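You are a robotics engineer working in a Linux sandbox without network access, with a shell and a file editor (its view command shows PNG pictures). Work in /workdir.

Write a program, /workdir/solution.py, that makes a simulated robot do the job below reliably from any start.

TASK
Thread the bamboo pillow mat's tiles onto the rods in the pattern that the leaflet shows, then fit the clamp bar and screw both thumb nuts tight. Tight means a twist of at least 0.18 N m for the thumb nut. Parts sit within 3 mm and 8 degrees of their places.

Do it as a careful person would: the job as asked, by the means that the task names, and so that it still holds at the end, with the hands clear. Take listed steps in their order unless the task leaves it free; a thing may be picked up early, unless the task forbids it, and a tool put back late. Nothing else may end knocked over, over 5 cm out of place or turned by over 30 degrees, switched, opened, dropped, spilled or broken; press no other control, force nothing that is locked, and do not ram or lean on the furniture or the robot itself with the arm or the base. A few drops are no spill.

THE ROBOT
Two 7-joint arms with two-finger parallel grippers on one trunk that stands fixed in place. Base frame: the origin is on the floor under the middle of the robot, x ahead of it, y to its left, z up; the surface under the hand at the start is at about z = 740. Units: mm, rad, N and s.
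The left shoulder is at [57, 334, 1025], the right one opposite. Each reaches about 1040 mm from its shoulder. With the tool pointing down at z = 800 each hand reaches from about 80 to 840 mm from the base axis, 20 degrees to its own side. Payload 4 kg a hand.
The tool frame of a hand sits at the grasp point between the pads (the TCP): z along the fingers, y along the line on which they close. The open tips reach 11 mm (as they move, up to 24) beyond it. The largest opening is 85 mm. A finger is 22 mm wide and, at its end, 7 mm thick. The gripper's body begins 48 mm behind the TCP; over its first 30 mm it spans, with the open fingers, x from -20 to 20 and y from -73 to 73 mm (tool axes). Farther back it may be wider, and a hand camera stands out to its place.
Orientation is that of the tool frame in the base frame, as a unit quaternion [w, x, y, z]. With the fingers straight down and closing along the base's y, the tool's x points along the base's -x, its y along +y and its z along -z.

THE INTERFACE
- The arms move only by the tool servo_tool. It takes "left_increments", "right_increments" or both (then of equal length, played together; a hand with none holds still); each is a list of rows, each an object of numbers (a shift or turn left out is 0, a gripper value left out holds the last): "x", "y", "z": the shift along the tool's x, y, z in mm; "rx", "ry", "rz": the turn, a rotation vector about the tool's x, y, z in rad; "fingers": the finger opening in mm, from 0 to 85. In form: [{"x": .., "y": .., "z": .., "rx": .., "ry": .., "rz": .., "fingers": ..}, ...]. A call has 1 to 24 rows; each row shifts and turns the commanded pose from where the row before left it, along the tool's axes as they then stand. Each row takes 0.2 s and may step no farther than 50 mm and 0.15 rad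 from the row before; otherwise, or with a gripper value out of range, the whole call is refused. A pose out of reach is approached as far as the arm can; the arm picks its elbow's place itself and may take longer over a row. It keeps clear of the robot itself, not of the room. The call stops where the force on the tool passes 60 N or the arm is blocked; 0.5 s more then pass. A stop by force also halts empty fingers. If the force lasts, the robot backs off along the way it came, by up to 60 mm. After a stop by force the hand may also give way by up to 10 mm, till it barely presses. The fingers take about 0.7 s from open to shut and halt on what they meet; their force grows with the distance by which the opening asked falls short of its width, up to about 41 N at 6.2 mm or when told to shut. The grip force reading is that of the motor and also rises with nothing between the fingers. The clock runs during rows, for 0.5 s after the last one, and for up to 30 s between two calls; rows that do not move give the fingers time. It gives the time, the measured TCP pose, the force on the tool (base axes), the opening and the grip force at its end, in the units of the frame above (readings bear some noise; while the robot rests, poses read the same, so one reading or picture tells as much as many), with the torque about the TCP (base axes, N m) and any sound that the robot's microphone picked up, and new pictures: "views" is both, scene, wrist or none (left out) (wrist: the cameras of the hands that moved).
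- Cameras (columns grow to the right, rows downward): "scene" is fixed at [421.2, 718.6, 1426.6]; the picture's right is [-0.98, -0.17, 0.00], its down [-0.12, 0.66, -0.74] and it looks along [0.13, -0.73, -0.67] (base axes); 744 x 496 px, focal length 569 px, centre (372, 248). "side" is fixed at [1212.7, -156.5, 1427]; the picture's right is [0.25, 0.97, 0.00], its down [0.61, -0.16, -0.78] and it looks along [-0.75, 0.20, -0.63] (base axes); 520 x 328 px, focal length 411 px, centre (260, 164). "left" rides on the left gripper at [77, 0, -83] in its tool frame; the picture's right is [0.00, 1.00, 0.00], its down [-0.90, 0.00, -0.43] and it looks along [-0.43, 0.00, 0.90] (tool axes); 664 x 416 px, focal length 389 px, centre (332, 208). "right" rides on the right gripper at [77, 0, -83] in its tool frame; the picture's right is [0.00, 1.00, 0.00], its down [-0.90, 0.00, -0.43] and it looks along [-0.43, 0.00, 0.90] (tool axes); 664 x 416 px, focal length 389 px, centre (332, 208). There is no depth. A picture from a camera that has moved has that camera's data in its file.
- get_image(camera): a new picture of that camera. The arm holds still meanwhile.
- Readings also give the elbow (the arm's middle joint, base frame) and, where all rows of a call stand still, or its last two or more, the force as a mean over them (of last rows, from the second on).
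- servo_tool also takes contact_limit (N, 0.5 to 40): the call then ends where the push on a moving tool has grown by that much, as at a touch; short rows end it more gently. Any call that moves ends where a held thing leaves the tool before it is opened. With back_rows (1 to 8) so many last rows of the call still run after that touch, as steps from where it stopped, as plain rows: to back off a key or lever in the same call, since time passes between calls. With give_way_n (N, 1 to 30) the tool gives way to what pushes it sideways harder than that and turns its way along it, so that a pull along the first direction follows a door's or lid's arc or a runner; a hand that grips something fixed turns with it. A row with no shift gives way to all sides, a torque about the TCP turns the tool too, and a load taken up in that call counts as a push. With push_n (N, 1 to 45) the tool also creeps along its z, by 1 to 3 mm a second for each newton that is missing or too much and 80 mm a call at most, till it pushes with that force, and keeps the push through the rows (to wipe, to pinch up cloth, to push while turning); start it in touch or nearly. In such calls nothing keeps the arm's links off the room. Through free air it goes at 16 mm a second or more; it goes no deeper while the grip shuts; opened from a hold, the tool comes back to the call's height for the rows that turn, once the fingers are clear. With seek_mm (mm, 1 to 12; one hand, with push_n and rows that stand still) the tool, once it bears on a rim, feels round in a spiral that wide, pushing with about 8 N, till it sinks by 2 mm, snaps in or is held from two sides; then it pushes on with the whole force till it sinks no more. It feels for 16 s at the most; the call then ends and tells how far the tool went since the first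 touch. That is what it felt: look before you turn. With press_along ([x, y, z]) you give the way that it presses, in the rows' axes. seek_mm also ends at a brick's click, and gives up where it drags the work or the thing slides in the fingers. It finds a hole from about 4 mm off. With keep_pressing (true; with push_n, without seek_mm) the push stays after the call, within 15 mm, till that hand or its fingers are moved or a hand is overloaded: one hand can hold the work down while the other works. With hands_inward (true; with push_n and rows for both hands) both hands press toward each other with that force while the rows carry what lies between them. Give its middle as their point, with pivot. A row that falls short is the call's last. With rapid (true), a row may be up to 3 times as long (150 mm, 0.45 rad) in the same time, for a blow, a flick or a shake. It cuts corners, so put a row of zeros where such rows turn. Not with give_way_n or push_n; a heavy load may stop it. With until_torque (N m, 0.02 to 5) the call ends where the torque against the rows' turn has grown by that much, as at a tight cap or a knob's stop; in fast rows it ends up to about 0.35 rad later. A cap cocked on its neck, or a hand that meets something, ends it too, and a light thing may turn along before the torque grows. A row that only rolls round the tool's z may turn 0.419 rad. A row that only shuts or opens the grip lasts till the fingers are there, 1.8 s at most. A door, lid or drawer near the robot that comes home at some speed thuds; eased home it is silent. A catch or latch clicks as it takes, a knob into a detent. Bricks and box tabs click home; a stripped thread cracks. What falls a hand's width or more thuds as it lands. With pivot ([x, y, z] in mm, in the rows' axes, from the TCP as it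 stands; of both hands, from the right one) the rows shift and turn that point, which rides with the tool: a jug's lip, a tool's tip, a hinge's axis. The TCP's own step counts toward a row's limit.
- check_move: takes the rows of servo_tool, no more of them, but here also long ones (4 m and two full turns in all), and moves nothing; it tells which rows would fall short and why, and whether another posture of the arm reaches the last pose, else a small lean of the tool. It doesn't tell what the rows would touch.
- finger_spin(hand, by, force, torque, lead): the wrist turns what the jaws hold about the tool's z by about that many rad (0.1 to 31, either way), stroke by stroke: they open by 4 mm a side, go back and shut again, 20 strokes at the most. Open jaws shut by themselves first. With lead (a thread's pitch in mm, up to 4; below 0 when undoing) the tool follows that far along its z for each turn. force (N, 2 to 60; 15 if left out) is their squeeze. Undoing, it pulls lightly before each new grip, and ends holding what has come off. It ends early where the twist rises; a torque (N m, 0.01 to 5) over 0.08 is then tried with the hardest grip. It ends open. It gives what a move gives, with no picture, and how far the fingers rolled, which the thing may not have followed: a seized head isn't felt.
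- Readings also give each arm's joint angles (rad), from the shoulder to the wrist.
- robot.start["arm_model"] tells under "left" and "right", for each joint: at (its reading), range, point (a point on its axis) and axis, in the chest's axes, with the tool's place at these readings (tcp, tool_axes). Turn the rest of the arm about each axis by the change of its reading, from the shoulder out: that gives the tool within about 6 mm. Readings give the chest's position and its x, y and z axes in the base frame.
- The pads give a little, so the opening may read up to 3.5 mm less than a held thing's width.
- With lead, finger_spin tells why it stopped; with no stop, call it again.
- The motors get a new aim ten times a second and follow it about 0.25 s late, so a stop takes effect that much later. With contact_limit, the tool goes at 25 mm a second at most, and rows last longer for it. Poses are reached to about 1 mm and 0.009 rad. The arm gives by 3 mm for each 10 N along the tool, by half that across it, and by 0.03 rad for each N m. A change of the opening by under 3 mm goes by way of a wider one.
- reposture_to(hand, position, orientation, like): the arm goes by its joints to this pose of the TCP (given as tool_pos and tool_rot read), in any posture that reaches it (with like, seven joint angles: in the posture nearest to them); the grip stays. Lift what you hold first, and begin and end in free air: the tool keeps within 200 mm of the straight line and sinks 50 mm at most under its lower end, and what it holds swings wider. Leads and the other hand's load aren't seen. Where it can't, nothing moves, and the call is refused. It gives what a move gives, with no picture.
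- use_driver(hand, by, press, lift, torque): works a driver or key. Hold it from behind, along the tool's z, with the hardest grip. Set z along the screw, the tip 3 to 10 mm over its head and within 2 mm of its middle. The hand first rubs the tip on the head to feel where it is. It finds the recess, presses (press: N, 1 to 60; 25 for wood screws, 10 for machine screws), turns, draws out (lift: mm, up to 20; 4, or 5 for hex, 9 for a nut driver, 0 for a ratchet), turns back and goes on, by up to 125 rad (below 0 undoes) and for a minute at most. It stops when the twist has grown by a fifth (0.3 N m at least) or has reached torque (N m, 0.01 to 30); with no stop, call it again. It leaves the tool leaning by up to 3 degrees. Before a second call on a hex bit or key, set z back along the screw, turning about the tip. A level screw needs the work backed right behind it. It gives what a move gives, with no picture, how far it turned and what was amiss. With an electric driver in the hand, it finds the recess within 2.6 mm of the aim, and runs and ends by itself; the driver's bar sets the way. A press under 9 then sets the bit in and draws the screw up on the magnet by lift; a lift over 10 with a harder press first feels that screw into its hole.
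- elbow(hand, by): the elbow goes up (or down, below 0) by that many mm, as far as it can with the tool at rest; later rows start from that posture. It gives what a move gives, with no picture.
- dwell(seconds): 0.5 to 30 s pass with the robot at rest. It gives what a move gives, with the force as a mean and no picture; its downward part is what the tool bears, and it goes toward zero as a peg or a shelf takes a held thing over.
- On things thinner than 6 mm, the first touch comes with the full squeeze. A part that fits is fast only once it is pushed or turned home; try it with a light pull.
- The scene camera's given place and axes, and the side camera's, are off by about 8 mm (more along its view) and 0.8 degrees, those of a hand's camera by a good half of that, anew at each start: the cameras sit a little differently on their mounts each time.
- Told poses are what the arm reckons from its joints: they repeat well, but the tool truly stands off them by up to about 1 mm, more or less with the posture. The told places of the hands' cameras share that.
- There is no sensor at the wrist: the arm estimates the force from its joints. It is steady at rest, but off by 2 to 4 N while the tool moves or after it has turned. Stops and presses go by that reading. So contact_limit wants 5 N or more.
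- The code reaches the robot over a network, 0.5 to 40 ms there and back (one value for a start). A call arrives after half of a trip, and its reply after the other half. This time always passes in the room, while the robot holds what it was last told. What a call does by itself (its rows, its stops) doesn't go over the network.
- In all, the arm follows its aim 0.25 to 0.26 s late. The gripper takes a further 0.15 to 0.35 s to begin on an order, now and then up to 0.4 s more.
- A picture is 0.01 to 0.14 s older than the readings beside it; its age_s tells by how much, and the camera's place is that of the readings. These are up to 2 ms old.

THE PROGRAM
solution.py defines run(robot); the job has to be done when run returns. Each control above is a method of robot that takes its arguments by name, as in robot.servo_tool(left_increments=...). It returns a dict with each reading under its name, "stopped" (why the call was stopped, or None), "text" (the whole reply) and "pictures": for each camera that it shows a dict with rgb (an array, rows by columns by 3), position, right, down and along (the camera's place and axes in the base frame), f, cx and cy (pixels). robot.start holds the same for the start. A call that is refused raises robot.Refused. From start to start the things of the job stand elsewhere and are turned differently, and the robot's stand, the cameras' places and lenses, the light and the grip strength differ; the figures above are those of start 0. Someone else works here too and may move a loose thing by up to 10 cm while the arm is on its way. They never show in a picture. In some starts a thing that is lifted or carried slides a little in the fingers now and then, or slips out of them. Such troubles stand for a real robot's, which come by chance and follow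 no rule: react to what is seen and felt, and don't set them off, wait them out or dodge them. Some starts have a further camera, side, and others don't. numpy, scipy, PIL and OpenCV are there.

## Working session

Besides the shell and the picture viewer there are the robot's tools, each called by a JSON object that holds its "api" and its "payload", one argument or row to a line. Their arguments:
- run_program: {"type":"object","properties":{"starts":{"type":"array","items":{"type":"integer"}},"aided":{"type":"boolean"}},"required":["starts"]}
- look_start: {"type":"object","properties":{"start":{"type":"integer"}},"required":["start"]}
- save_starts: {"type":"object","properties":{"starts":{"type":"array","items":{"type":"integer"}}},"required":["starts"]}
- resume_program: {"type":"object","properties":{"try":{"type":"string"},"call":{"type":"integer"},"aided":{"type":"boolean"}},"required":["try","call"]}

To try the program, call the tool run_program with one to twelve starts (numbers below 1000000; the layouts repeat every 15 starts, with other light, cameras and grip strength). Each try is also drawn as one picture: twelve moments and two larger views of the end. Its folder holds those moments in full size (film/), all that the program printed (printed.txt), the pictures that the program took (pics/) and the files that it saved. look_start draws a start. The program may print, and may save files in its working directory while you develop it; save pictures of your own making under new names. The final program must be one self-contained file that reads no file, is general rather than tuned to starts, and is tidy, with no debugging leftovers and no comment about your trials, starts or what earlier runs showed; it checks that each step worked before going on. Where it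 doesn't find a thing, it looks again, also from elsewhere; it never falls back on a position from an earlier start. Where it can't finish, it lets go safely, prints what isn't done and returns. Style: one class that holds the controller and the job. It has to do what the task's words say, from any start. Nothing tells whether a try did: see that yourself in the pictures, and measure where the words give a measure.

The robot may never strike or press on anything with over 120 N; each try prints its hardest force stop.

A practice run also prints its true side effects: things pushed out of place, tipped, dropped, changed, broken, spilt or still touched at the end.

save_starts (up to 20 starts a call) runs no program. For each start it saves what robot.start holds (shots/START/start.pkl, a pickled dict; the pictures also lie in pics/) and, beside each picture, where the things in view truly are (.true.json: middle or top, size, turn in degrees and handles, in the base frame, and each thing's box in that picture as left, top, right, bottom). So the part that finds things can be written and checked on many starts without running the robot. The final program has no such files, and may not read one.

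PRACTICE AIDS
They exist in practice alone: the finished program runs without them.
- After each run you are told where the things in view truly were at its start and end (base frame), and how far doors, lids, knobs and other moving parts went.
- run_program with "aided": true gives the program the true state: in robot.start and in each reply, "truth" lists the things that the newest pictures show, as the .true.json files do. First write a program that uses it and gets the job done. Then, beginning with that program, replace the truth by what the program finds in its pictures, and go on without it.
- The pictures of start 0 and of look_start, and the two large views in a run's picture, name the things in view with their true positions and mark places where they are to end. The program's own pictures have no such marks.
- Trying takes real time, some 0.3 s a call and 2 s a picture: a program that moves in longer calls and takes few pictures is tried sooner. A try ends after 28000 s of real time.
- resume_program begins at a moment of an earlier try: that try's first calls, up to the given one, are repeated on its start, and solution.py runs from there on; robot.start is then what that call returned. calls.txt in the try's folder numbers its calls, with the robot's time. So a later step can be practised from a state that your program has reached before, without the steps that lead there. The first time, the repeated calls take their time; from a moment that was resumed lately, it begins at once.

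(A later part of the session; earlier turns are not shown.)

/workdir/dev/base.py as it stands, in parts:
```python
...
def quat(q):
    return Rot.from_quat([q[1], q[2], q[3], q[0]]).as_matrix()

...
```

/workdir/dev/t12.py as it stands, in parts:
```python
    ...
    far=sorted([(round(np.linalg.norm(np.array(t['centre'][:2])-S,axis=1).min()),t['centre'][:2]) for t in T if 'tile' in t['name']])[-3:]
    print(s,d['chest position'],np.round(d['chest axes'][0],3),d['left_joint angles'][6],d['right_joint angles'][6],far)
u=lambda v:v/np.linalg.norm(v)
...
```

```bash
cd /workdir; cp dev/p1_vision.py dev/old_p1.py; cat > dev/p1_vision.py <<'E'
"""Builds the bamboo pillow mat: four rows of tiles, the clamp bar and two thumb nuts.

Lengths are in mm and angles in rad; a pose is a 4 x 4 matrix. The block's frame has its origin
on the table under the middle rod, with x along the rods and away from the red mark. A part's
frame has its origin in the middle of its underside, with x along its length and z along its holes.
"""
from itertools import product
from types import SimpleNamespace as Record

import cv2
import numpy as np
from numpy.linalg import inv, norm
from scipy.ndimage import map_coordinates
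from scipy.spatial.transform import Rotation

PI = np.pi
X, Y, UP = np.eye(3)
TABLE = 740.0

# The leaflet's pattern: rows from the bottom up, each from the red mark on.
PATTERN = (("light", "dark", "light", "green"),
           ("green", "dark", "dark", "light"),
           ("light", "dark", "light", "green"),
           ("green", "light", "light", "dark"))

PITCH = 26.0
RODS = PITCH * np.arange(-3, 4)
ROD_TOPS = np.array([160.0, 148, 148, 148, 148, 148, 160])
ROD_RADIUS = 2.3
BASE = 16.0
BEVEL = 2.1
BLOCK = np.array([[-110.1, -37.45, 0], [108.9, 37.45, BASE]])
MARK = np.array([[-102.1, -33.2, BASE + 0.3], [-71.6, -16.9, BASE + 0.3]])

# Size, places of the holes, their radius, the radius of the upright corners, and colour.
PARTS = {
    "light": Record(size=(50, 13, 30), holes=(-13, 13), bore=3.0, corner=2.5, colour="yellow"),
    "dark": Record(size=(50, 13, 30), holes=(-13, 13), bore=3.0, corner=2.5, colour="brown"),
    "green": Record(size=(24, 13, 30), holes=(0,), bore=3.0, corner=2.5, colour="green"),
    "bar": Record(size=(188, 17, 12), holes=tuple(RODS), bore=3.0, corner=0.0, colour="blue"),
    "nut": Record(size=(29.5, 29.5, 10), holes=(0,), bore=2.4, corner=14.75, colour="yellow"),
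}

# Hue range in degrees and least saturation, both taken against the table's colour.
COLOURS = {"green": (-145, -90, 0.16), "yellow": (-90, -49, 0.22), "brown": (-49, 12, 0.11),
           "red": (-14, 20, 0.5), "blue": (105, 170, 0.12)}

# The leaflet's board, and the plan of the block printed on it, along and up the board.
BOARD = np.array([[-211.0, 0], [211, 304]])
BOARD_LEAN = 0.506
PLAN = np.array([[-196.0, 16.9], [-10.4, 79.4]])
PLAN_MARK = (-29.6, 27.2)
PLAN_NUT = (-37.4, 48.1)

UPPER_ARM, FOREARM, HAND = 421.0, 314.0, 309.4


# ---------------------------------------------------------------- geometry

def frame(at=(0, 0, 0), rotation=(0, 0, 0)):
    pose = np.eye(4)
    pose[:3, :3] = cv2.Rodrigues(np.array(rotation, float))[0]
    pose[:3, 3] = at
    return pose


def place_of(pose):
    return pose[:3, 3]


def rotation_of(pose):
    return Rotation.from_matrix(pose[:3, :3]).as_rotvec()


def yaw_of(pose):
    return np.arctan2(pose[1, 0], pose[0, 0])


def heading_of(tool):
    """The side of the tool that its camera is on, whatever its tilt."""
    return np.arctan2(tool[0, 1], -tool[1, 1])


def standing(at, yaw):
    return frame((at[0], at[1], TABLE), yaw * UP)


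def pointing_down(at, heading, tilt=0.0):
    """A tool pose; a tilt above zero swings the fingers toward the camera's side."""
    return frame(at, heading * UP) @ frame(rotation=PI * X) @ frame(rotation=tilt * Y)


def placed(pose, points):
    return np.asarray(points, float) @ pose[:3, :3].T + pose[:3, 3]


def shifted(pose, by, rotation=(0, 0, 0)):
    """A pose moved along the base's axes and turned about its own origin."""
    moved = frame(rotation=rotation) @ pose
    moved[:3, 3] = place_of(pose) + by
    return moved


def apart(a, b):
    return norm(place_of(a) - place_of(b))


def between(a, b, step, turn=0.14):
    """Even steps from one pose to another, without the first."""
    shift, rotation = place_of(b) - place_of(a), rotation_of(b @ inv(a))
    count = int(np.ceil(max(norm(shift) / step, norm(rotation) / turn) - 1e-6))
    return [shifted(a, shift * k / count, rotation * k / count) for k in range(1, count + 1)]


def unit(v):
    return v / np.maximum(norm(v, axis=-1, keepdims=True), 1e-9)


def wrap(angle, period=2 * PI):
    return (angle + period / 2) % period - period / 2


def circle(count):
    angles = (np.arange(count) + 0.5) * 2 * PI / count
    return np.c_[np.cos(angles), np.sin(angles), np.zeros(count)]


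def grid(low, high, step=np.inf):
    """Points that fill a box; with no step, its corners."""
    axes = [np.linspace(a, b, 1 if a == b else 2 + int((b - a) // step)) for a, b in zip(low, high)]
    return np.stack(np.meshgrid(*axes), -1).reshape(-1, len(axes))


def bounds(kind):
    length, width, height = PARTS[kind].size
    return np.array([[-length / 2, -width / 2, 0], [length / 2, width / 2, height]])


def body(kind):
    """Points whose convex hull is the part."""
    part, normals = PARTS[kind], circle(24)
    ring = np.sign(normals) * (bounds(kind)[1] - part.corner) + part.corner * normals
    return np.r_[ring, ring + part.size[2] * UP]


def on_board(points):
    u, v = np.asarray(points, float).reshape(-1, 2).T
    return np.c_[v * np.sin(BOARD_LEAN), u, v * np.cos(BOARD_LEAN)]


# ---------------------------------------------------------------- the hand and the arm

def fingertip(opening):
    """How far the fingers reach beyond the TCP."""
    return 24 - 13 * (max(opening - 10, 0) / 75) ** 2


def finger_boxes(opening):
    inner, tip = opening / 2, fingertip(opening)
    one = np.array([[[-11, inner, tip - 38], [11, inner + 8, tip]],
                    [[-9, inner, tip - 38], [9, inner + 16, tip - 12]],
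                    [[-20, inner, -48], [20, inner + 30, tip - 38]]])
    return np.r_[one, np.sort(one * [1, -1, 1], axis=1)]


def hand_boxes(opening):
    """Boxes in the tool's frame that hold the fingers, the gripper's body, camera and wrist."""
    half = max(68, opening / 2 + 31)
    return np.r_[finger_boxes(opening), [
        [[-20, -half, -100], [20, half, -48]],
        [[-46, -28, -330], [46, 28, -78]], [[-28, -46, -330], [28, 46, -78]],
        [[-38, -38, -330], [38, 38, -78]], [[-62, -18, -120], [-38, 18, -70]],
        [[40, -22, -130], [112, 22, -78]], [[40, -48, -175], [98, 48, -135]]]]


def lowest(tool, opening):
    return (place_of(tool)[2] + (hand_boxes(opening) * tool[2, :3]).min(1).sum(1)).min()


def clearance(tool, boxes, points):
    """The least distance from the boxes, which ride on the tool, to the points."""
    local = placed(inv(tool), points)
    local = local[((local > boxes[:, 0].min(0) - 30) & (local < boxes[:, 1].max(0) + 30)).all(1), None]
    outside = np.maximum(np.maximum(boxes[:, 0] - local, local - boxes[:, 1]), 0)
    return np.sqrt((outside ** 2).sum(-1).min(initial=30 ** 2))


def posture(arm, tool):
    """The arm's stretch, the bend of its wrist and its roll, with the elbow up and a little out."""
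    reach = placed(tool, -HAND * UP) - arm.shoulder
    stretch, ahead = norm(reach), unit(reach)
    left = unit(np.cross(UP, ahead))
    raised = unit(np.cross(ahead, left) + 0.2 * arm.side * left)
    cosine = np.clip((stretch ** 2 + FOREARM ** 2 - UPPER_ARM ** 2) / (2 * stretch * FOREARM), -1, 1)
    forearm = cosine * ahead - np.sqrt(1 - cosine ** 2) * raised
    hinge = unit(np.cross(forearm, tool[:3, 2]))
    bend = np.arccos(np.clip(forearm @ tool[:3, 2], -1, 1))
    roll = np.arctan2(hinge @ tool[:3, 0], -hinge @ tool[:3, 1])
    return Record(stretch=stretch, bend=bend, roll=roll, folded=hinge @ left < -0.1)


def too_far(arm, tool):
    state = posture(arm, tool)
    return state.stretch > 718 or state.bend > 1.95


def within_reach(arm, tool):
    state = posture(arm, tool)
    return not (too_far(arm, tool) or state.folded or state.stretch < 280 or state.bend < 0.3)


# ---------------------------------------------------------------- pictures

def chroma(rgb):
    logs = np.log(cv2.GaussianBlur(rgb.astype(np.float32), (0, 0), 0.8) + 6)
    return logs[..., [0, 2]] - logs[..., 1:2]


def told_camera(picture):
    u, _, vt = np.linalg.svd(np.array([picture["right"], picture["down"], picture["along"]]).T)
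    pose = frame(picture["position"])
    pose[:3, :3] = u @ vt
    return pose


def make_view(picture, mount, table_colour):
    """A picture with its camera's true pose, its colour masks and what is clear of the fingers."""
    view = Record(pose=told_camera(picture) @ mount, f=picture["f"], rgb=picture["rgb"].astype(np.float32),
                  centre=np.array([picture["cx"], picture["cy"]]) - 0.5)
    view.chroma = chroma(view.rgb) - table_colour
    hue = np.degrees(np.arctan2(view.chroma[..., 1], view.chroma[..., 0]))
    saturation = norm(view.chroma, axis=2)
    view.masks = {name: (hue >= low) & (hue < high) & (saturation > least)
                  for name, (low, high, least) in COLOURS.items()}
    view.clear = np.ones(hue.shape, bool)
    return view


def project(view, points):
    local = (points - place_of(view.pose)) @ view.pose[:3, :3]
    return local[..., :2] / np.maximum(local[..., 2:], 1.0) * view.f + view.centre


def at_height(view, pixel, z):
    ray = view.pose[:3, :3] @ np.append((pixel - view.centre) / view.f, 1)
    return place_of(view.pose) + ray * (z - view.pose[2, 3]) / min(ray[2], -1e-3)


def pixels_per_mm(view, point):
    return view.f / max((point - place_of(view.pose)) @ view.pose[:3, 2], 1.0)


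def sample(image, pixels):
    return map_coordinates(image, [pixels[..., 1], pixels[..., 0]], order=1, mode="nearest")


def in_sight(view, pixels, border=2):
    height, width = view.clear.shape
    u, v = np.round(pixels).astype(int).T
    inside = (u >= border) & (u < width - border) & (v >= border) & (v < height - border)
    return inside & view.clear[v.clip(0, height - 1), u.clip(0, width - 1)]


def silhouette(view, points):
    return cv2.convexHull(project(view, points).clip(-3000, 3000).astype(np.float32))[:, 0]


def without(view, bodies, margin=3):
    """The view with the silhouettes of some convex bodies left out."""
    clear = view.clear.astype(np.uint8)
    for points in bodies:
        polygon = np.round(silhouette(view, points)).astype(np.int32)
        cv2.fillConvexPoly(clear, polygon, 0)
        cv2.polylines(clear, [polygon], True, 0, 2 * margin)
    return Record(**{**vars(view), "clear": clear > 0})


def cover(view, points, mask, rim=4.0):
    """How a convex body's silhouette lies on a mask.

    Gives the share of it that is in sight, the share of that on the mask, and the share of a
    rim around it that is on the mask too.
    """
    hull = silhouette(view, points)
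    rim = int(np.clip(rim * pixels_per_mm(view, points.mean(0)), 2, 14))
    low = np.maximum(hull.min(0).astype(int) - rim - 1, 0)
    high = np.minimum(hull.max(0).astype(int) + rim + 2, mask.shape[::-1])
    if (high - low).min() < 3:
        return 0.0, 0.0, 0.0
    window = np.s_[low[1]:high[1], low[0]:high[0]]
    labels = np.zeros(mask[window].shape, np.uint8)
    polygon = np.round((hull - low) * 16).astype(np.int32)
    cv2.polylines(labels, [polygon], True, 1, 2 * rim, shift=4)
    cv2.fillConvexPoly(labels, polygon, 2, shift=4)
    labels[~view.clear[window]] = 0
    inside, around = mask[window][labels == 2], mask[window][labels == 1]
    if not len(inside) or not len(around):
        return 0.0, 0.0, 0.0
    return min(len(inside) / max(cv2.contourArea(hull), 1), 1.0), inside.mean(), around.mean()


def likeness(view, points, mask, least_seen=0.7):
    seen, inside, around = cover(view, points, mask)
    return inside - around if seen >= least_seen else -1.0


def blobs(mask, least):
    _, _, stats, centres = cv2.connectedComponentsWithStats(mask.astype(np.uint8))
    return [(centre, stat) for centre, stat in zip(centres[1:], stats[1:]) if stat[4] >= least]


# ---------------------------------------------------------------- fitting edges

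def edge(points, face_a, face_b, radius=0.0):
    """Rows of a point, the normals of the two faces that meet there, and the rounding between."""
    columns = np.broadcast_arrays(points, face_a, face_b)
    return np.c_[np.hstack(columns), np.full(len(points), radius)]


def line(start, end, step):
    count = int(norm(np.subtract(end, start)) // step)
    return np.linspace(start, end, 2 * count + 1)[1::2]


def box_edges(low, high, radius, step, axes=(0, 1, 2)):
    rows = []
    for axis, sign_a, sign_b in product(axes, (-1, 1), (-1, 1)):
        along, a, b = np.roll(np.eye(3), -axis, 0) * [[1], [sign_a], [sign_b]]
        half = (high - low) / 2 - radius
        middle = (low + high) / 2 + (a + b) * half
        rows.append(edge(line(middle - along * half, middle + along * half, step), a, b, radius))
    return np.vstack(rows)


def part_edges(kind):
    part, (low, high) = PARTS[kind], bounds(kind)
    core, height = (high - part.corner) * [1, 1, 0], high[2] * UP
    rims = box_edges(low, high, 0.0, 2.0 if high[0] < 50 else 4.0, (0, 1))
    rows = [rims[(abs(rims[:, :2]) < core[:2]).any(1)]]
    for sx, sy in product((-1, 1), (-1, 1)):
        foot = core * [sx, sy, 0]
        rows.append(edge(line(foot, foot + height, 2.5), sx * X, sy * Y, part.corner))
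    if part.corner:
        normals = circle(4 * max(int(part.corner * 0.7), 2))
        ring = np.sign(normals) * core + part.corner * normals
        rows += [edge(ring + height, UP, normals), edge(ring, -UP, normals)]
    for hole in part.holes:
        rows.append(edge(hole * X + height + part.bore * circle(12), UP, np.zeros(3)))
        rows[-1][:, 6:9] = 1e-3 * (circle(12) - 1e3 * UP)
    return np.vstack(rows)


def block_edges(rods_from=None):
    """The block's edges and its mark's; and the sides of the rods above a height, if given."""
    mark = box_edges(MARK[0] - 1e-3 * UP, MARK[1], 0.0, 3.0, (0, 1))
    rows = [box_edges(*BLOCK, BEVEL, 4.0), mark[(mark[:, 5] > 0) | (mark[:, 8] > 0)]]
    if rods_from is not None:
        for rod, sx, sy in product(RODS, (-1, 1), (-1, 1)):
            rows.append(edge(line((rod, 0, rods_from), (rod, 0, 142), 8.0), sx * X, sy * Y, ROD_RADIUS))
    return np.vstack(rows)


def match_edges(view, edges, pose, reach):
    """Looks across each edge that should show for the strongest change of colour nearby."""
    to_eye = placed(inv(pose), place_of(view.pose)) - edges[:, :3]
    front_a, front_b = (edges[:, 3:6] * to_eye).sum(1) > 0, (edges[:, 6:9] * to_eye).sum(1) > 0
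    shown = np.where(edges[:, 9] > 0, front_a != front_b, front_a | front_b)
    points, a, b, radius = np.split(edges[shown], [3, 6, 9], axis=1)
    tangents = unit(np.cross(a, b))
    outward = unit(np.cross(tangents, to_eye[shown]))
    points = points + radius * outward * np.sign((outward * (a + b)).sum(1, keepdims=True))
    pixels = project(view, placed(pose, points))
    tangents = unit(project(view, placed(pose, points + tangents)) - pixels)
    normals = tangents[:, ::-1] * [-1, 1]
    seen = in_sight(view, pixels - 2 * normals, 3) & in_sight(view, pixels + 2 * normals, 3)
    points, pixels, tangents, normals = points[seen], pixels[seen], tangents[seen], normals[seen]

    offsets = np.arange(-reach - 1, reach + 1.01, 0.25)
    probes = (pixels[:, None, None] + offsets[:, None, None] * normals[:, None, None]
              + np.array([[-1], [0], [1]]) * tangents[:, None, None])
    profiles = np.stack([sample(view.rgb[..., k], probes).mean(2) for k in range(3)], -1)
    change, offsets = norm(profiles[:, 6:] - profiles[:, :-6], axis=2), offsets[4:-4]
    before, here, after = change[:, :-2], change[:, 1:-1], change[:, 2:]
    peaks = np.where((here >= before) & (here >= after), here, 0)
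    best = np.arange(len(points)), (peaks * np.exp(-(offsets / reach) ** 2)).argmax(1)
    bump = 0.125 * (before - after)[best] / np.minimum((before - 2 * here + after)[best], -1e-9)
    found = pixels + (offsets[best[1]] + bump.clip(-0.25, 0.25))[:, None] * normals
    return Record(points=points, pixels=found, normals=normals, weights=np.clip((peaks[best] - 4) / 10, 0, 1))


def misfit(view, matches, pose, about):
    """The matches' errors in pixels, and their change with a shift and turn in the frame 'about'."""
    points = placed(pose, matches.points)
    local = placed(inv(view.pose), points)
    errors = ((project(view, points) - matches.pixels) * matches.normals).sum(1)
    slopes = np.c_[matches.normals, -(matches.normals * local[:, :2]).sum(1) / local[:, 2]]
    slopes = (slopes * view.f / local[:, 2:]) @ view.pose[:3, :3].T @ about[:3, :3]
    return errors, np.c_[slopes, np.cross(placed(inv(about), points), slopes)]


def twist(vector):
    return frame(vector[:3], vector[3:])


def fit(view, edges, guess, spread, reaches=(6, 4, 3, 2, 2)):
    """Moves a model onto its edges in the picture; spread tells how far it may be from the guess.

    The score is the share of the model's edges in sight that the picture bears out.
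    """
    change, stiffness = np.zeros(6), np.diag(0.5 / np.square(spread))
    for reach in reaches:
        matches = match_edges(view, edges, guess @ twist(change), reach)
        for scale in (reach / 2, reach / 3, reach / 4):
            pose = guess @ twist(change)
            errors, slopes = misfit(view, matches, pose, pose)
            weighted = slopes.T * matches.weights / (1 + (errors / scale) ** 2)
            change -= np.linalg.solve(weighted @ slopes + stiffness, weighted @ errors + stiffness @ change)
    pose = guess @ twist(change)
    agree = (abs(misfit(view, matches, pose, pose)[0]) < 0.9) & (matches.weights > 0.2)
    return Record(pose=pose, matches=matches, score=agree.sum() / max(len(agree), 25))


def calibrate(sightings, block):
    """The cameras' poses on their mounts, and the block's, from edges matched in several pictures."""
    names = sorted({sighting.name for sighting in sightings})
    spread = np.r_[[30, 30, 0.01, 1e-5, 1e-5, 0.1], np.tile([4, 4, 6, 0.01, 0.01, 0.01], len(names)),
                   np.tile([0.5, 0.5, 0.5, 0.001, 0.001, 0.001], len(sightings))]
    values, stiffness = np.zeros(len(spread)), np.diag(0.5 / spread ** 2)
    for scale in (30, 10, 3, 1, 0.5, 0.5, 0.5):
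        normal, pull = stiffness.copy(), stiffness @ values
        pose = block @ twist(values[:6])
        for k, sighting in enumerate(sightings):
            mount = 6 + 6 * names.index(sighting.name) + np.arange(6)
            wobble = 6 + 6 * (len(names) + k) + np.arange(6)
            view = Record(pose=sighting.camera @ twist(values[mount] + values[wobble]),
                          f=sighting.f, centre=sighting.centre)
            errors, by_block = misfit(view, sighting.matches, pose, pose)
            by_camera = -misfit(view, sighting.matches, pose, view.pose)[1]
            slopes, columns = np.c_[by_block, by_camera, by_camera], np.r_[:6, mount, wobble]
            weighted = slopes.T * sighting.matches.weights / (1 + (errors / scale) ** 2)
            normal[np.ix_(columns, columns)] += weighted @ slopes
            pull[columns] += weighted @ errors
        values -= np.linalg.solve(normal, pull)
    mounts = {name: twist(values[6 + 6 * k:12 + 6 * k]) for k, name in enumerate(names)}
    return mounts, block @ twist(values[:6])


EDGES = {kind: part_edges(kind) for kind in PARTS}
ON_TABLE = (5, 5, 1.0, 0.004, 0.004, 0.2)


# ---------------------------------------------------------------- finding things

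def find_holes(view):
    """Small dark spots, as the pixel of their middle and the colour around them."""
    scale = pixels_per_mm(view, at_height(view, np.array([view.centre[0], 60]), TABLE + 30))
    size = 2 * int(min(4.2 * scale, 20) + 1.5) + 1
    kernel = cv2.getStructuringElement(cv2.MORPH_ELLIPSE, (size, size))
    shade = np.log(cv2.GaussianBlur(view.rgb.mean(2), (0, 0), 0.7) + 5)
    depth = cv2.morphologyEx(shade, cv2.MORPH_BLACKHAT, kernel)
    spots = (depth > 0.28) & (depth > 0.5 * cv2.dilate(depth, kernel))
    holes = []
    for centre, (_, _, width, height, area) in blobs(spots & view.clear, 4):
        pixels = project(view, at_height(view, centre, TABLE + 20) + 4.8 * circle(16))
        expected = cv2.contourArea(pixels.astype(np.float32)) * (3 / 4.8) ** 2
        if not (0.25 < area / max(expected, 1) < 2.2 and area > 0.45 * width * height):
            continue
        if in_sight(view, pixels, 0).all():
            u, v = np.round(pixels).astype(int).T
            holes += [(centre, name) for name, mask in view.masks.items() if mask[v, u].mean() > 0.4]
    return holes


def confirm(view, kind, guess, reaches=(4, 3, 2)):
    """A part on the table near the guess, if both its edges and its colour are there."""
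    found = fit(view, EDGES[kind], guess, ON_TABLE, reaches)
    points = placed(found.pose, body(kind))
    seen, inside, around = cover(view, points, view.masks[PARTS[kind].colour])
    if seen < 0.5 or found.score < 0.5 or inside - around < 0.3:
        return None
    return Record(kind=kind, pose=found.pose, score=found.score * seen + inside - around,
                  range=apart(view.pose, found.pose))


def find_parts(view):
    """The loose parts that stand on the table with their holes up."""
    holes = find_holes(view)
    found = []
    for kind, part in PARTS.items():
        mask, shape = view.masks[part.colour], body(kind)
        spots = [at_height(view, pixel, TABLE + part.size[2]) for pixel, colour in holes if colour == part.colour]
        if len(part.holes) == 1:
            yaws = np.arange(0, PI, PI / 30) if kind == "green" else [0.0]
            guesses = [max((standing(spot, yaw) for yaw in yaws),
                           key=lambda pose: likeness(view, placed(pose, shape), mask)) for spot in spots]
        else:
            span = part.holes[-1] - part.holes[0]
            guesses = [standing((a + b) / 2, np.arctan2(*(b - a)[1::-1])) for i, a in enumerate(spots)
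                       for b in spots[:i] if abs(norm(b - a) - span) < 2 + 0.05 * span]
        for guess in guesses:
            if likeness(view, placed(guess, shape), mask) > (0.55 if kind == "nut" else 0.3):
                found.append(confirm(view, kind, guess))
    found = sorted(filter(None, found), key=lambda part: -part.score)
    return [part for k, part in enumerate(found) if all(apart(part.pose, other.pose) > 16 for other in found[:k])]


def find_marked(view):
    """Sightings of the block and of the leaflet, which both show the red mark on blue."""
    found = []
    blue = view.masks["blue"] | view.masks["red"]
    shapes = {"block": (grid(*BLOCK), MARK.mean(0)), "leaflet": (on_board(grid(*PLAN)), on_board(PLAN_MARK)[0])}
    for pixel, stat in blobs(view.masks["red"] & view.clear, 40):
        if not 200 < stat[4] / pixels_per_mm(view, at_height(view, pixel, TABLE + BASE)) ** 2 < 800:
            continue
        guesses = []
        for name, (shape, mark) in shapes.items():
            spot = at_height(view, pixel, TABLE + mark[2])
            yaws = np.arange(0, 2 * PI, PI / 24)
            for _ in range(3):
                poses = [standing(spot, yaw) @ frame(-mark * [1, 1, 0]) for yaw in yaws]
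                scores = [likeness(view, placed(pose, shape), blue, 0.45) for pose in poses]
                yaws = yaws[np.argmax(scores)] + (yaws[1] - yaws[0]) * np.linspace(-1, 1, 9)
            pose = poses[np.argmax(scores)]
            seen = cover(view, placed(pose, shape), blue)[0]
            guesses.append(Record(kind=name, pose=pose, score=max(scores) * seen))
        block, leaflet = guesses
        printed_nut = placed(leaflet.pose, on_board(10 * circle(8)[:, :2] + PLAN_NUT))
        found.append(leaflet if cover(view, printed_nut, view.masks["yellow"])[1] > 0.4 else block)
    return [thing for thing in found if thing.score > 0.4]
E
cat > dev/t14.py <<'E'
import pickle,time
exec(open('dev/p1_vision.py').read())
from base import quat
np.set_printoptions(suppress=True,precision=2,linewidth=160)
L=pickle.load(open('runs/005_start4/log.pkl','rb'))
tc=np.median(chroma(L[10]['pic']['rgb'])[:260].reshape(-1,2),0)
def tool(e):
    T=frame(e['read'][e['hand']+'_tool_pos']);T[:3,:3]=quat(e['read'][e['hand']+'_tool_rot']);return T
def mk(e,mount):
    v=make_view(e['pic'],mount,tc);w=e['read']['left_width']
    return v,without(v,[placed(tool(e),grid(*b)) for b in finger_boxes(w)])
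S=[];LOOSE=(10,10,10,.02,.02,.05)
for e in L[10:24]:
    _,v=mk(e,twist(np.array([3,-3,10,.008,-.006,.005])))
    M=[m for m in find_marked(v) if m.kind=='block']
    if not M: print('none');continue
    f=fit(v,block_edges(),M[0].pose,LOOSE,(12,8,5,3));g=fit(v,block_edges(BASE+4),f.pose,LOOSE,(3,2,2))
    print(round(M[0].score,2),round(f.score,2),round(g.score,2),place_of(g.pose),len(g.matches.points))
    S.append(Record(name='left',camera=told_camera(e['pic']),f=v.f,centre=v.centre,matches=g.matches));b=M[0].pose
for sub in (S,S[::3],S[1::3],S[:3]):
    m,blk=calibrate(sub,b);print(place_of(m['left']),1000*rotation_of(m['left']),place_of(blk),np.degrees(yaw_of(blk)))
m,blk=calibrate(S,b);mount=m['left'];ims=[]
def draw(v,f):
    im=(v.rgb*(0.6+0.4*v.clear[...,None])).astype(np.uint8);im=cv2.resize(im,None,fx=2,fy=2,interpolation=cv2.INTER_CUBIC)
    for ff in f:
        er=misfit(v,ff.matches,ff.pose,ff.pose)[0]
        for p,r,w in zip(project(v,placed(ff.pose,ff.matches.points)),er,ff.matches.weights):
            cv2.circle(im,tuple(((p+.25)*2*16).astype(int)),16,(0,255,0) if abs(r)<.9 and w>.2 else (255,0,0),-1,shift=4)
    return im[:,440:890]
for i,kind in((24,'dark'),(34,'light'),(44,'green')):
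    _,v=mk(L[i],mount);t=time.time();F=find_parts(v);print(time.time()-t,[(f.kind,place_of(f.pose).round(1),round(f.score,2)) for f in F])
    p=min(F,key=lambda f:norm(place_of(f.pose)[:2]-place_of(tool(L[i]))[:2])).pose
    if (inv(tool(L[i]))@p)[0,0]<0:p=p@frame(rotation=PI*UP)
    g0=inv(tool(L[i+2]))@p;print('expected',place_of(g0))
    for j in range(1,6):
        e=L[i+j];v0,v=mk(e,mount)
        for sp in((3,1.5,1,.01,.05,.01),(5,2,10,.03,.2,.03)):
            f=fit(v0,EDGES[kind],tool(e)@g0,sp);g=inv(tool(e))@f.pose
            print('  ',e['tag'],place_of(g),(1000*rotation_of(inv(g0)@g)).round(),round(f.score,2),end='')
        if j>=4:
            vb=without(v,[placed(f.pose,body(kind))]);b=fit(vb,block_edges(BASE+4),blk,(1.5,1.5,.7,.002,.002,.01),(4,3,2,2))
            print(' block',place_of(inv(blk)@b.pose),round(b.score,2),'rel',place_of(inv(b.pose)@f.pose),end='')
            if j==4:ims.append(draw(vb,[f,b]))
        print()
cv2.imwrite('v/a.png',np.hstack(ims)[...,::-1])
E
python3 dev/t14.py
```

```text
0.82 0.95 0.88 [548.18  45.93 727.98] 384
0.79 0.96 0.94 [551.36  46.58 728.84] 384
0.84 0.99 0.87 [545.45  46.1  729.02] 380
0.74 0.91 0.89 [549.07  45.9  727.61] 374
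0.67 0.99 0.87 [549.    45.19 728.76] 317
0.63 0.99 0.8 [548.74  45.42 728.66] 303
none
0.4 0.99 0.85 [548.06  45.66 728.93] 233
0.8 0.88 0.9 [548.59  46.53 727.61] 374
0.84 0.91 0.89 [548.87  46.97 728.14] 384
0.71 0.71 0.48 [547.48  40.41 726.44] 376
0.74 0.99 0.87 [547.72  47.31 728.5 ] 328
none
0.73 0.92 0.9 [549.07  46.24 727.61] 369
[ 0.75  0.38 -0.93] [ 3.28  2.39 -2.85] [548.88  45.54 740.  ] -90.03916873038403
[ 0.84  0.55 -1.3 ] [ 6.93 -4.67 10.63] [548.8   44.08 740.  ] -90.88772392812875
[ 0.58  0.71 -0.8 ] [ 2.55  5.39 -6.68] [548.73  46.21 740.  ] -89.78600372789828
[-0.08  0.33 -0.65] [ 0.11  0.21 -1.75] [549.31  44.64 740.  ] -90.16329120871907
0.07238316535949707 [('light', array([630.5, 198. , 738.9]), np.float64(1.85)), ('dark', array([528.4, 270. , 738.2]), np.float64(1.84)), ('green', array([470.6, 300.5, 738.1]), np.float64(1.82)), ('dark', array([467.9, 376.5, 738.4]), np.float64(1.76))]
expected [-0.36  1.37 41.27]
   open [-0.44  1.47 40.71] [-2. -2. -2.] 0.91   open [-0.39  1.5  40.66] [-3. -2. -2.] 0.91
   shut [-0.69  0.56 40.96] [-3.  1. -2.] 0.66   shut [-0.65  0.58 40.92] [-3.  0. -2.] 0.66
   lifted [-0.9   0.42 40.78] [1. 1. 3.] 0.72   lifted [-0.86  0.43 40.73] [1. 1. 4.] 0.72
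   over [-1.05  0.35 40.56] [-5. -2. -3.] 0.78   over [-1.02  0.37 40.52] [-6. -3. -4.] 0.79 block [0.48 0.3  0.38] 0.87 rel [-15.07   0.65 168.29]
   in [-1.34  0.48 40.81] [-7. -0. -3.] 0.81   in [-1.3   0.53 40.77] [-9. -1. -3.] 0.8 block [0.23 0.27 0.1 ] 0.88 rel [-14.84   0.43 134.72]
0.058890342712402344 [('light', array([629.7, 198.3, 738.9]), np.float64(1.93)), ('light', array([668. , 251.3, 739.2]), np.float64(1.84)), ('dark', array([833.2, 289.2, 738.2]), np.float64(1.55))]
expected [-0.19  0.78 40.68]
   open [-0.64  0.34 40.27] [-1. -4.  1.] 0.98   open [-0.61  0.35 40.23] [-2. -5.  1.] 0.98
   shut [-0.55  0.1  40.51] [-3. -3. 10.] 0.77   shut [-0.56  0.16 40.54] [-4. -3. 12.] 0.77
   lifted [-0.68  0.01 40.78] [-0. -3.  7.] 0.77   lifted [-0.69  0.05 40.77] [-1. -3.  9.] 0.76
   over [-1.01  0.16 40.97] [-1. -1.  6.] 0.81   over [-1.05  0.18 41.01] [-1. -1.  7.] 0.81 block [ 0.08 -0.05  0.4 ] 0.88 rel [-66.52   0.7  167.83]
   in [-0.53  0.44 40.71] [ 1. -3.  5.] 0.78   in [-0.53  0.45 40.71] [ 1. -3.  6.] 0.78 block [ 0.15 -0.1   0.24] 0.91 rel [-66.45   0.76 134.7 ]
0.06193900108337402 [('dark', array([468.3, 375.6, 738.8]), np.float64(1.91)), ('green', array([471.1, 299.2, 738.5]), np.float64(1.86))]
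expected [ 0.84  0.55 40.42]
   open [ 0.42  0.59 40.5 ] [  7.  -6. -11.] 0.92   open [ 0.34  0.62 40.56] [  6.  -5. -19.] 0.88
   shut [ 0.47 -0.14 40.72] [  7. -13.   4.] 0.76   shut [ 0.43 -0.14 40.79] [  8. -14.   6.] 0.78
   lifted [ 0.4   0.19 40.74] [ -6. -10.   1.] 0.75   lifted [ 0.66  0.56 40.43] [-16. -11.  21.] 0.74
   over [ 0.1   0.46 40.32] [ -9. -19.  -9.] 0.8   over [ 0.11  0.22 40.23] [-10. -18. -41.] 0.78 block [-1.37  0.26  0.15] 0.84 rel [ 80.27   0.66 166.7 ]
   in [ 0.08  0.38 40.42] [ -9. -20.  -8.] 0.76   in [ 0.12  0.15 40.25] [-12. -17. -41.] 0.79 block [-1.52  0.13 -0.26] 0.74 rel [ 79.41   1.38 158.32]
```

View /workdir/v/a.png

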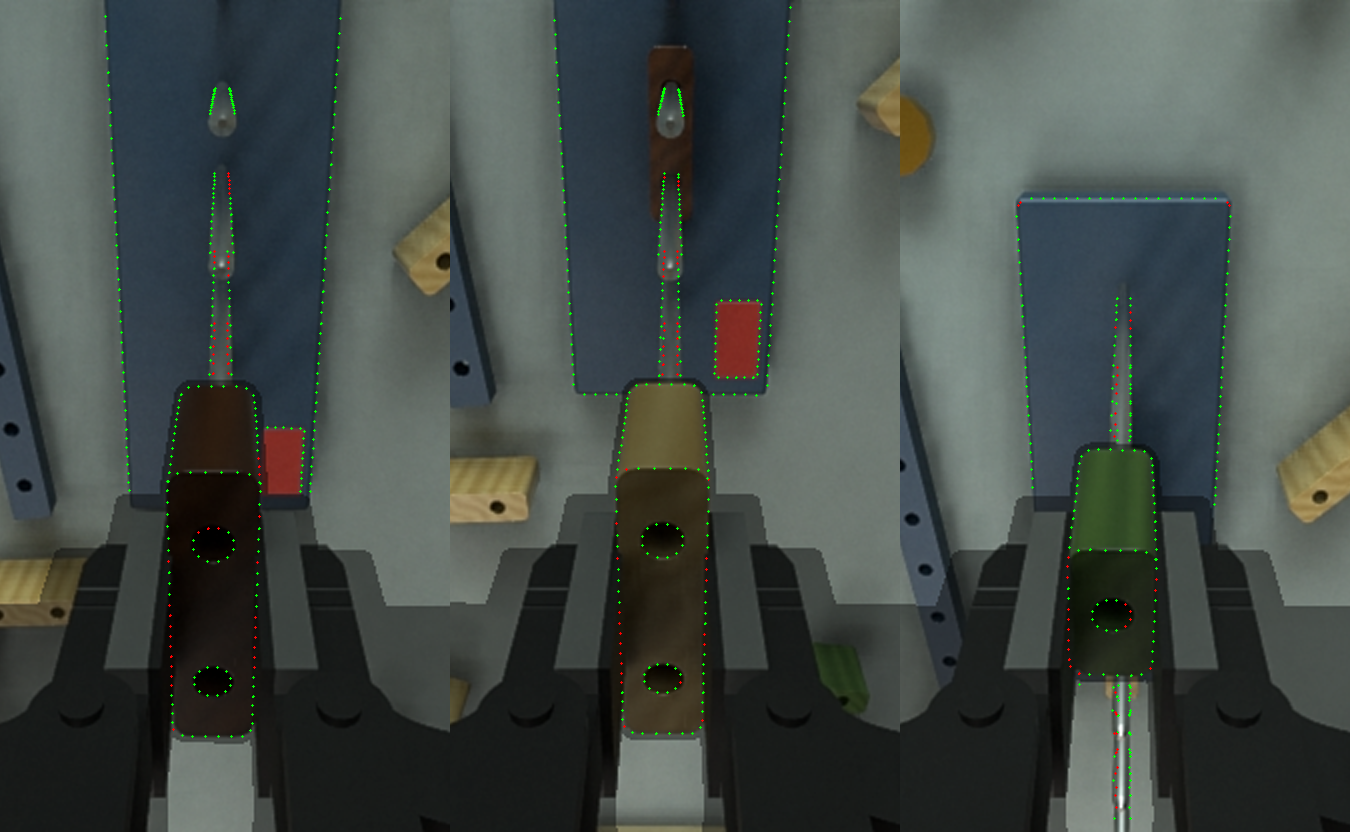

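```bash
cd /workdir; cat > dev/t15.py <<'E'
src=open('dev/t14.py').read()
import io,contextlib
with contextlib.redirect_stdout(io.StringIO()): exec(src[:src.index('for i,kind in')])
def shape_fit(v,kind,pose,skip_pads):
    P=PARTS[kind];f=fit(v,EDGES[kind],pose,(5,2,10,.01,.2,.03));m=f.matches;p=m.points
    hd=np.min([np.hypot(p[:,0]-h,p[:,1]) for h in P.holes],0);hole=hd<3.2
    if skip_pads: m.weights=m.weights*~((abs(p[:,1])>6)&(p[:,2]>29)&(abs(p[:,0])<14))
    er,sl=misfit(v,m,f.pose,f.pose);g=sl[:,:3]
    hx=np.array(P.holes)[np.argmin([np.hypot(p[:,0]-h,p[:,1]) for h in P.holes],0)]
    rad=unit(np.c_[p[:,0]-hx,p[:,1],0*hx])
    core=bounds(kind)[1]-P.corner;cor=(abs(p[:,0])>core[0]+1e-6)&(abs(p[:,1])>core[1]+1e-6);cn=unit((p-np.sign(p)*core)*[1,1,0])
    B=np.c_[g[:,0]*np.sign(p[:,0])*~hole/2,g[:,1]*np.sign(p[:,1])*~hole/2,-g[:,2]*(p[:,2]<.1),(g*rad).sum(1)*hole,(g*(cn-np.sign(p)*[1,1,0])).sum(1)*cor]
    J=np.c_[sl,B];x=np.zeros(11);K=np.diag(1/np.square([5,5,10,.003,.003,.1,3,3,3,3,3]))*.1
    for _ in range(8):
        w=m.weights/(1+((er+J@x)/.4)**2);x=-np.linalg.solve((J.T*w)@J+K,(J.T*w)@er)
    return place_of(f.pose@twist(x[:6])),x[6:],np.median(abs(er+J@x))
for i,kind in((24,'dark'),(34,'light')):
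    _,v=mk(L[i],mount);F=find_parts(v)
    for q in F:
        if q.kind!='green':print('hover',q.kind,*shape_fit(v,q.kind,q.pose,False))
    p=min(F,key=lambda f:norm(place_of(f.pose)[:2]-place_of(tool(L[i]))[:2])).pose
    g0=inv(tool(L[i+2]))@p
    for j in range(1,6):
        e=L[i+j];v0,v=mk(e,mount);print(e['tag'],kind,*shape_fit(v0,kind,tool(e)@g0,j>1))
E
python3 dev/t15.py
```

```text
hover light [629.88 197.96 739.45] [-0.2   0.1  -0.3   0.    0.81] 0.1439312751947936
hover dark [528.08 269.57 739.31] [-0.52 -0.53  0.87  0.09  0.24] 0.14992619234960575
hover dark [467.94 376.32 738.5 ] [ 0.   -0.03 -0.17 -0.    0.93] 0.11308333291543837
open dark [528.04 269.67 739.56] [-0.57 -0.04  0.73  0.14  0.98] 0.16254232208283423
shut dark [528.66 269.02 739.72] [-0.57 -0.15  0.23  0.13  0.6 ] 0.34023552201863305
lifted dark [528.68 269.48 910.93] [-0.44 -0.1   0.19  0.16  0.46] 0.15414779937967749
over dark [549.84  58.89 909.98] [-0.68 -0.16  0.02  0.1   0.6 ] 0.22566526309668147
in dark [549.69  58.98 876.12] [-0.67 -0.16  0.12  0.1   0.65] 0.21557163709138988
hover light [629.62 198.14 740.07] [-0.39 -0.3   1.71  0.1  -0.21] 0.11550813336163898
hover light [667.86 251.06 739.76] [-0.12 -0.05 -0.34  0.05  0.51] 0.10102803267700528
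hover dark [832.29 288.66 738.98] [-0.28 -0.08 -0.22 -0.11  0.93] 0.10489162298536822
open light [668.23 250.81 740.37] [-0.6  -0.17 -0.09  0.12  0.06] 0.14150400428283277
shut light [668.48 250.73 740.32] [-0.52 -0.03 -0.31  0.11  0.42] 0.1659348646482797
lifted light [668.48 250.67 911.96] [-0.55 -0.03 -0.17  0.1   0.63] 0.1414793502586082
over light [549.67 110.64 909.53] [-0.59 -0.13  0.09  0.09  0.61] 0.17208702801130982
in light [549.64 110.59 876.2 ] [-0.59 -0.07 -0.14  0.09  0.64] 0.17931372944374835
```

```bash
cd /workdir; sed -i 's/size=(50, 13, 30), holes=(-13, 13), bore=3.0, corner=2.5/size=(49.5, 12.9, 30), holes=(-13, 13), bore=3.1, corner=3.0/; s/size=(24, 13, 30), holes=(0,), bore=3.0, corner=2.5/size=(23.5, 12.9, 30), holes=(0,), bore=3.1, corner=3.0/' dev/p1_vision.py; python3 - <<'E'
import pickle,numpy as np,cv2
np.set_printoptions(suppress=True,precision=2,linewidth=160)
L=pickle.load(open('runs/005_start4/log.pkl','rb'))
for i in (48,49):
    im=L[i]['pic']['rgb'].astype(float);a=im[85:125,300:360].mean(1)
    c=np.log(a[:,2]+6)-np.log(a[:,0]+6)
    k=np.abs(np.diff(a.mean(1))).argmax()
    print(np.c_[np.arange(85,125),a,c][max(k-9,0):k+5])
E
```

```text
[[ 91.    79.97  90.63  87.67   0.09]
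 [ 92.    76.05  86.33  83.68   0.09]
 [ 93.    71.83  82.02  79.92   0.1 ]
 [ 94.    72.    83.22  82.83   0.13]
 [ 95.    67.82  81.88  85.92   0.22]
 [ 96.    61.88  80.08  89.45   0.34]
 [ 97.    57.78  78.57  91.45   0.42]
 [ 98.    58.17  79.93  93.8    0.44]
 [ 99.    87.98 110.17 123.63   0.32]
 [100.    95.52 117.13 130.52   0.3 ]
 [101.    59.37  79.08  92.57   0.41]
 [102.    47.38  65.4   78.97   0.46]
 [103.    50.35  67.27  80.73   0.43]
 [104.    50.75  67.6   80.73   0.42]]
[[ 91.    76.33  86.75  83.68   0.09]
 [ 92.    72.3   82.42  79.63   0.09]
 [ 93.    67.98  77.87  75.87   0.1 ]
 [ 94.    68.03  78.87  78.75   0.14]
 [ 95.    63.93  77.77  81.77   0.23]
 [ 96.    58.8   76.37  85.42   0.34]
 [ 97.    55.37  75.48  87.53   0.42]
 [ 98.    55.03  75.88  88.95   0.44]
 [ 99.    77.6   99.05 112.03   0.34]
 [100.    99.78 120.75 133.72   0.28]
 [101.    61.37  80.85  94.05   0.4 ]
 [102.    44.28  61.85  75.02   0.48]
 [103.    47.12  63.43  76.57   0.44]
 [104.    47.83  63.75  76.73   0.43]]
```

```bash
cd /workdir; python3 - <<'E'
s=open('dev/p1_vision.py').read()
a=s.index('def edge(points');b=s.index('def misfit')
s=s[:a]+'''def edge(points, face_a, face_b, radius=0.0, by_colour=False):
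    """Rows of a point, the normals of the two faces that meet there and the rounding between.

    The last column marks edges that are sought by their colour alone, since shading misleads there.
    """
    return np.c_[np.hstack(np.broadcast_arrays(points, face_a, face_b)), [[radius, by_colour]] * len(points)]


def marking(points, face, across):
    """An edge within one face, such as a hole's rim."""
    return edge(points, face, face + 0.01 * across)


def line(start, end, step):
    count = int(norm(np.subtract(end, start)) // step)
    return np.linspace(start, end, 2 * count + 1)[1::2]


def box_edges(low, high, radius, step, axes=(0, 1, 2), by_colour=False):
    rows = []
    for axis, sign_a, sign_b in product(axes, (-1, 1), (-1, 1)):
        along, a, b = np.roll(np.eye(3), -axis, 0) * [[1], [sign_a], [sign_b]]
        half = (high - low) / 2 - radius
        middle = (low + high) / 2 + (a + b) * half
        rows.append(edge(line(middle - along * half, middle + along * half, step), a, b, radius, by_colour))
    return np.vstack(rows)


def part_edges(kind):
    part, (low, high) = PARTS[kind], bounds(kind)
    core, height = (high - part.corner) * [1, 1, 0], high[2] * UP
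    rims = box_edges(low, high, 0.0, 2.0 if high[0] < 50 else 4.0, (0, 1))
    rows = [rims[(abs(rims[:, :2]) < core[:2]).any(1)]]
    for sx, sy in product((-1, 1), (-1, 1)):
        foot = core * [sx, sy, 0]
        rows.append(edge(line(foot, foot + height, 2.5), sx * X, sy * Y, part.corner))
    for level, face in ((height, UP), (0, -UP)):
        rows += [marking(hole * X + level + part.bore * circle(12), face, circle(12)) for hole in part.holes]
        if part.corner:
            normals = circle(4 * max(int(part.corner * 0.7), 2))
            rows.append(edge(np.sign(normals) * core + part.corner * normals + level, face, normals))
    return np.vstack(rows)


def block_edges(rods_from=None):
    """The edges of the block and its mark; and the sides of the rods above a height, if given."""
    rows = [box_edges(*BLOCK, BEVEL, 4.0, by_colour=True)]
    corners = grid(*MARK)[[0, 1, 3, 2, 0]]
    rows += [marking(line(a, b, 3.0), UP, unit(np.cross(b - a, UP))) for a, b in zip(corners, corners[1:])]
    if rods_from is not None:
        for rod, sx, sy in product(RODS, (-1, 1), (-1, 1)):
            rows.append(edge(line((rod, 0, rods_from), (rod, 0, 144), 6.0), sx * X, sy * Y, ROD_RADIUS))
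    return np.vstack(rows)


def match_edges(view, edges, pose, reach):
    """Looks across each edge that should show for the strongest change nearby."""
    to_eye = placed(inv(pose), place_of(view.pose)) - edges[:, :3]
    front_a, front_b = (edges[:, 3:6] * to_eye).sum(1) > 0, (edges[:, 6:9] * to_eye).sum(1) > 0
    shown = np.where(edges[:, 9] > 0, front_a != front_b, front_a | front_b)
    points, a, b, radius, by_colour = np.split(edges[shown], [3, 6, 9, 10], axis=1)
    tangents = unit(np.cross(a, b))
    outward = unit(np.cross(tangents, to_eye[shown]))
    points = points + radius * outward * np.sign((outward * (a + b)).sum(1, keepdims=True))
    pixels = project(view, placed(pose, points))
    tangents = unit(project(view, placed(pose, points + tangents)) - pixels)
    normals = tangents[:, ::-1] * [-1, 1]
    seen = in_sight(view, pixels - 2 * normals, 3) & in_sight(view, pixels + 2 * normals, 3)
    points, pixels, tangents, normals = points[seen], pixels[seen], tangents[seen], normals[seen]

    offsets = np.arange(-reach - 1, reach + 1.01, 0.25)
    probes = (pixels[:, None, None] + offsets[:, None, None] * normals[:, None, None]
              + np.array([[-1.3], [0], [1.3]]) * tangents[:, None, None])
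    profiles = np.stack([sample(tone, probes).mean(2) for tone in view.tones], -1)
    profiles *= np.where(by_colour[seen], [0, 3, 3], 1)[:, None]
    change, offsets = norm(profiles[:, 6:] - profiles[:, :-6], axis=2), offsets[4:-4]
    before, here, after = change[:, :-2], change[:, 1:-1], change[:, 2:]
    peaks = np.where((here >= before) & (here >= after), here, 0)
    best = np.arange(len(points)), (peaks * np.exp(-(offsets / reach) ** 2)).argmax(1)
    bump = 0.125 * (before - after)[best] / np.minimum((before - 2 * here + after)[best], -1e-9)
    found = pixels + (offsets[best[1]] + bump.clip(-0.25, 0.25))[:, None] * normals
    return Record(points=points, pixels=found, normals=normals, weights=np.clip((peaks[best] - 4) / 10, 0, 1))


'''+s[b:]
a=s.index('def make_view');b=s.index('def project')
s=s[:a]+'''def make_view(picture, mount, table_colour):
    """A picture with its camera's true pose, its tones, its colour masks and what is clear to see.

    The first tone is the brightness; the other two are zero on the table, lit or shaded.
    """
    rgb = picture["rgb"].astype(np.float32)
    view = Record(pose=told_camera(picture) @ mount, f=picture["f"], clear=np.ones(rgb.shape[:2], bool),
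                  centre=np.array([picture["cx"], picture["cy"]]) - 0.5)
    basis = np.linalg.qr(np.c_[np.exp(np.insert(table_colour, 1, 0)), X, UP])[0]
    tones = np.moveaxis(rgb @ basis.astype(np.float32), 2, 0)
    view.tones = [abs(tones[0])] + [cv2.GaussianBlur(tone, (0, 0), 0.7) for tone in tones[1:]]
    relative = chroma(rgb) - table_colour
    hue, saturation = np.degrees(np.arctan2(relative[..., 1], relative[..., 0])), norm(relative, axis=2)
    view.masks = {name: (hue >= low) & (hue < high) & (saturation > least)
                  for name, (low, high, least) in COLOURS.items()}
    return view


'''+s[b:]
s=s.replace("shade = np.log(cv2.GaussianBlur(view.rgb.mean(2), (0, 0), 0.7) + 5)","shade = np.log(cv2.GaussianBlur(view.tones[0], (0, 0), 0.7) + 9)")
open('dev/p1_vision.py','w').write(s)
s=open('dev/t14.py').read()
s=s.replace("v=make_view(e['pic'],mount,tc);","v=make_view(e['pic'],mount,tc);v.rgb=e['pic']['rgb'];")
open('dev/t14.py','w').write(s)
E
python3 dev/t14.py
```

```text
0.82 0.61 0.76 [549.18  46.24 724.59] 454
0.79 0.66 0.37 [553.95  45.57 727.25] 454
0.84 0.99 0.77 [545.45  45.36 729.37] 450
0.74 0.84 0.44 [549.27  43.98 727.25] 442
0.67 0.99 0.86 [549.07  45.72 726.55] 375
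0.63 0.99 0.76 [548.8   45.75 727.05] 358
none
0.4 0.99 0.83 [548.14  45.86 727.25] 273
0.8 0.8 0.52 [548.52  44.98 727.35] 444
0.84 0.72 0.44 [548.09  46.07 726.54] 454
0.71 0.72 0.37 [546.98  41.19 722.48] 446
0.74 0.98 0.68 [547.84  46.47 727.54] 393
none
0.73 0.89 0.6 [549.52  46.1  725.5 ] 439
[ 0.9   2.22 -2.42] [ 9.02  2.95 -6.64] [548.98  44.65 740.  ] -89.80039199292025
[ 1.36  3.36 -3.82] [14.56 -5.55  8.42] [548.39  42.13 740.  ] -90.72131551353303
[ 1.22  5.2  -1.84] [18.74  0.67 -0.36] [549.4   45.26 740.  ] -90.23243385273575
[-0.89 12.21  1.15] [  1.96   4.52 -12.64] [562.39  44.28 740.  ] -89.45994955795256
0.05904221534729004 [('dark', array([528.1, 270. , 740.5]), np.float64(1.9)), ('green', array([470.4, 299.7, 741. ]), np.float64(1.85)), ('light', array([630.3, 198.6, 741.1]), np.float64(1.84)), ('dark', array([467.5, 376. , 740.1]), np.float64(1.77))]
expected [-0.18  1.62 38.98]
   open [-0.04  1.75 38.14] [-0. -6. -2.] 0.96   open [ 0.    1.76 38.08] [-1. -6. -3.] 0.96
   shut [-0.16  0.93 38.22] [-5. -5. -1.] 0.75   shut [-0.1   0.96 38.16] [-6. -6. -0.] 0.76
   lifted [-0.34  0.72 38.03] [ 2. -5.  3.] 0.75   lifted [-0.3   0.72 37.97] [ 2. -5.  3.] 0.75
   over [-0.59  0.72 37.91] [-5. -7. -2.] 0.81   over [-0.58  0.72 37.89] [-6. -7. -2.] 0.82 block [-0.24  0.21  0.58] 0.84 rel [-14.76   0.63 170.72]
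   in [-0.92  0.84 38.21] [-7. -4. -1.] 0.81   in [-0.87  0.86 38.16] [-8. -5. -1.] 0.81 block [-0.69  0.15  0.53] 0.86 rel [-14.32   0.4  136.9 ]
0.0432584285736084 [('light', array([629.9, 198.1, 742.5]), np.float64(1.95)), ('light', array([667.7, 251.2, 741.7]), np.float64(1.88))]
expected [ 0.1   1.04 38.22]
   open [-0.22  0.65 37.66] [-1. -9.  1.] 1.0   open [-0.2   0.66 37.63] [-1. -9.  1.] 1.0
   shut [-0.17  0.42 37.98] [-2. -8. 12.] 0.79   shut [-0.17  0.45 37.97] [-3. -8. 13.] 0.8
   lifted [-0.25  0.37 38.19] [ 1. -8. 10.] 0.81   lifted [-0.25  0.39 38.19] [ 0. -8. 11.] 0.8
   over [-0.54  0.52 38.35] [ 0. -7.  9.] 0.8   over [-0.55  0.54 38.36] [-0. -7. 10.] 0.8 block [-0.35  0.07  0.57] 0.84 rel [-66.35   0.71 170.37]
   in [-0.1   0.78 38.1 ] [ 3. -8.  7.] 0.79   in [-0.1   0.81 38.12] [ 2. -9.  8.] 0.79 block [-0.54 -0.05  0.79] 0.87 rel [-66.1    0.74 136.8 ]
0.05461454391479492 [('dark', array([467.5, 375.3, 741.9]), np.float64(1.92)), ('green', array([471.1, 299.5, 740.7]), np.float64(1.86))]
expected [ 0.95  0.82 38.23]
   open [ 0.96  1.08 37.47] [  2.  -3. -12.] 0.86   open [ 1.06  1.2  37.36] [ -2.  -3. -18.] 0.77
   shut [ 1.21  0.12 37.48] [  3. -10.  -5.] 0.79   shut [ 1.27  0.03 37.39] [  6.  -9. -13.] 0.79
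   lifted [ 1.15  0.43 37.54] [-9. -8. -7.] 0.79   lifted [ 1.32  0.58 37.33] [-16.  -8.  -9.] 0.72
   over [ 0.8   0.75 37.12] [ -7. -17.  -9.] 0.76   over [ 1.81 -0.31 35.91] [  18.  -18. -113.] 0.74 block [ 0.36 -0.18  0.08] 0.84 rel [ 79.36   1.53 171.09]
   in [ 0.75  0.66 37.28] [ -8. -17.  -8.] 0.77   in [ 1.4  -0.24 36.4 ] [   9.  -15. -110.] 0.71 block [0.34 0.52 0.33] 0.77 rel [ 77.69   2.   161.7 ]
```

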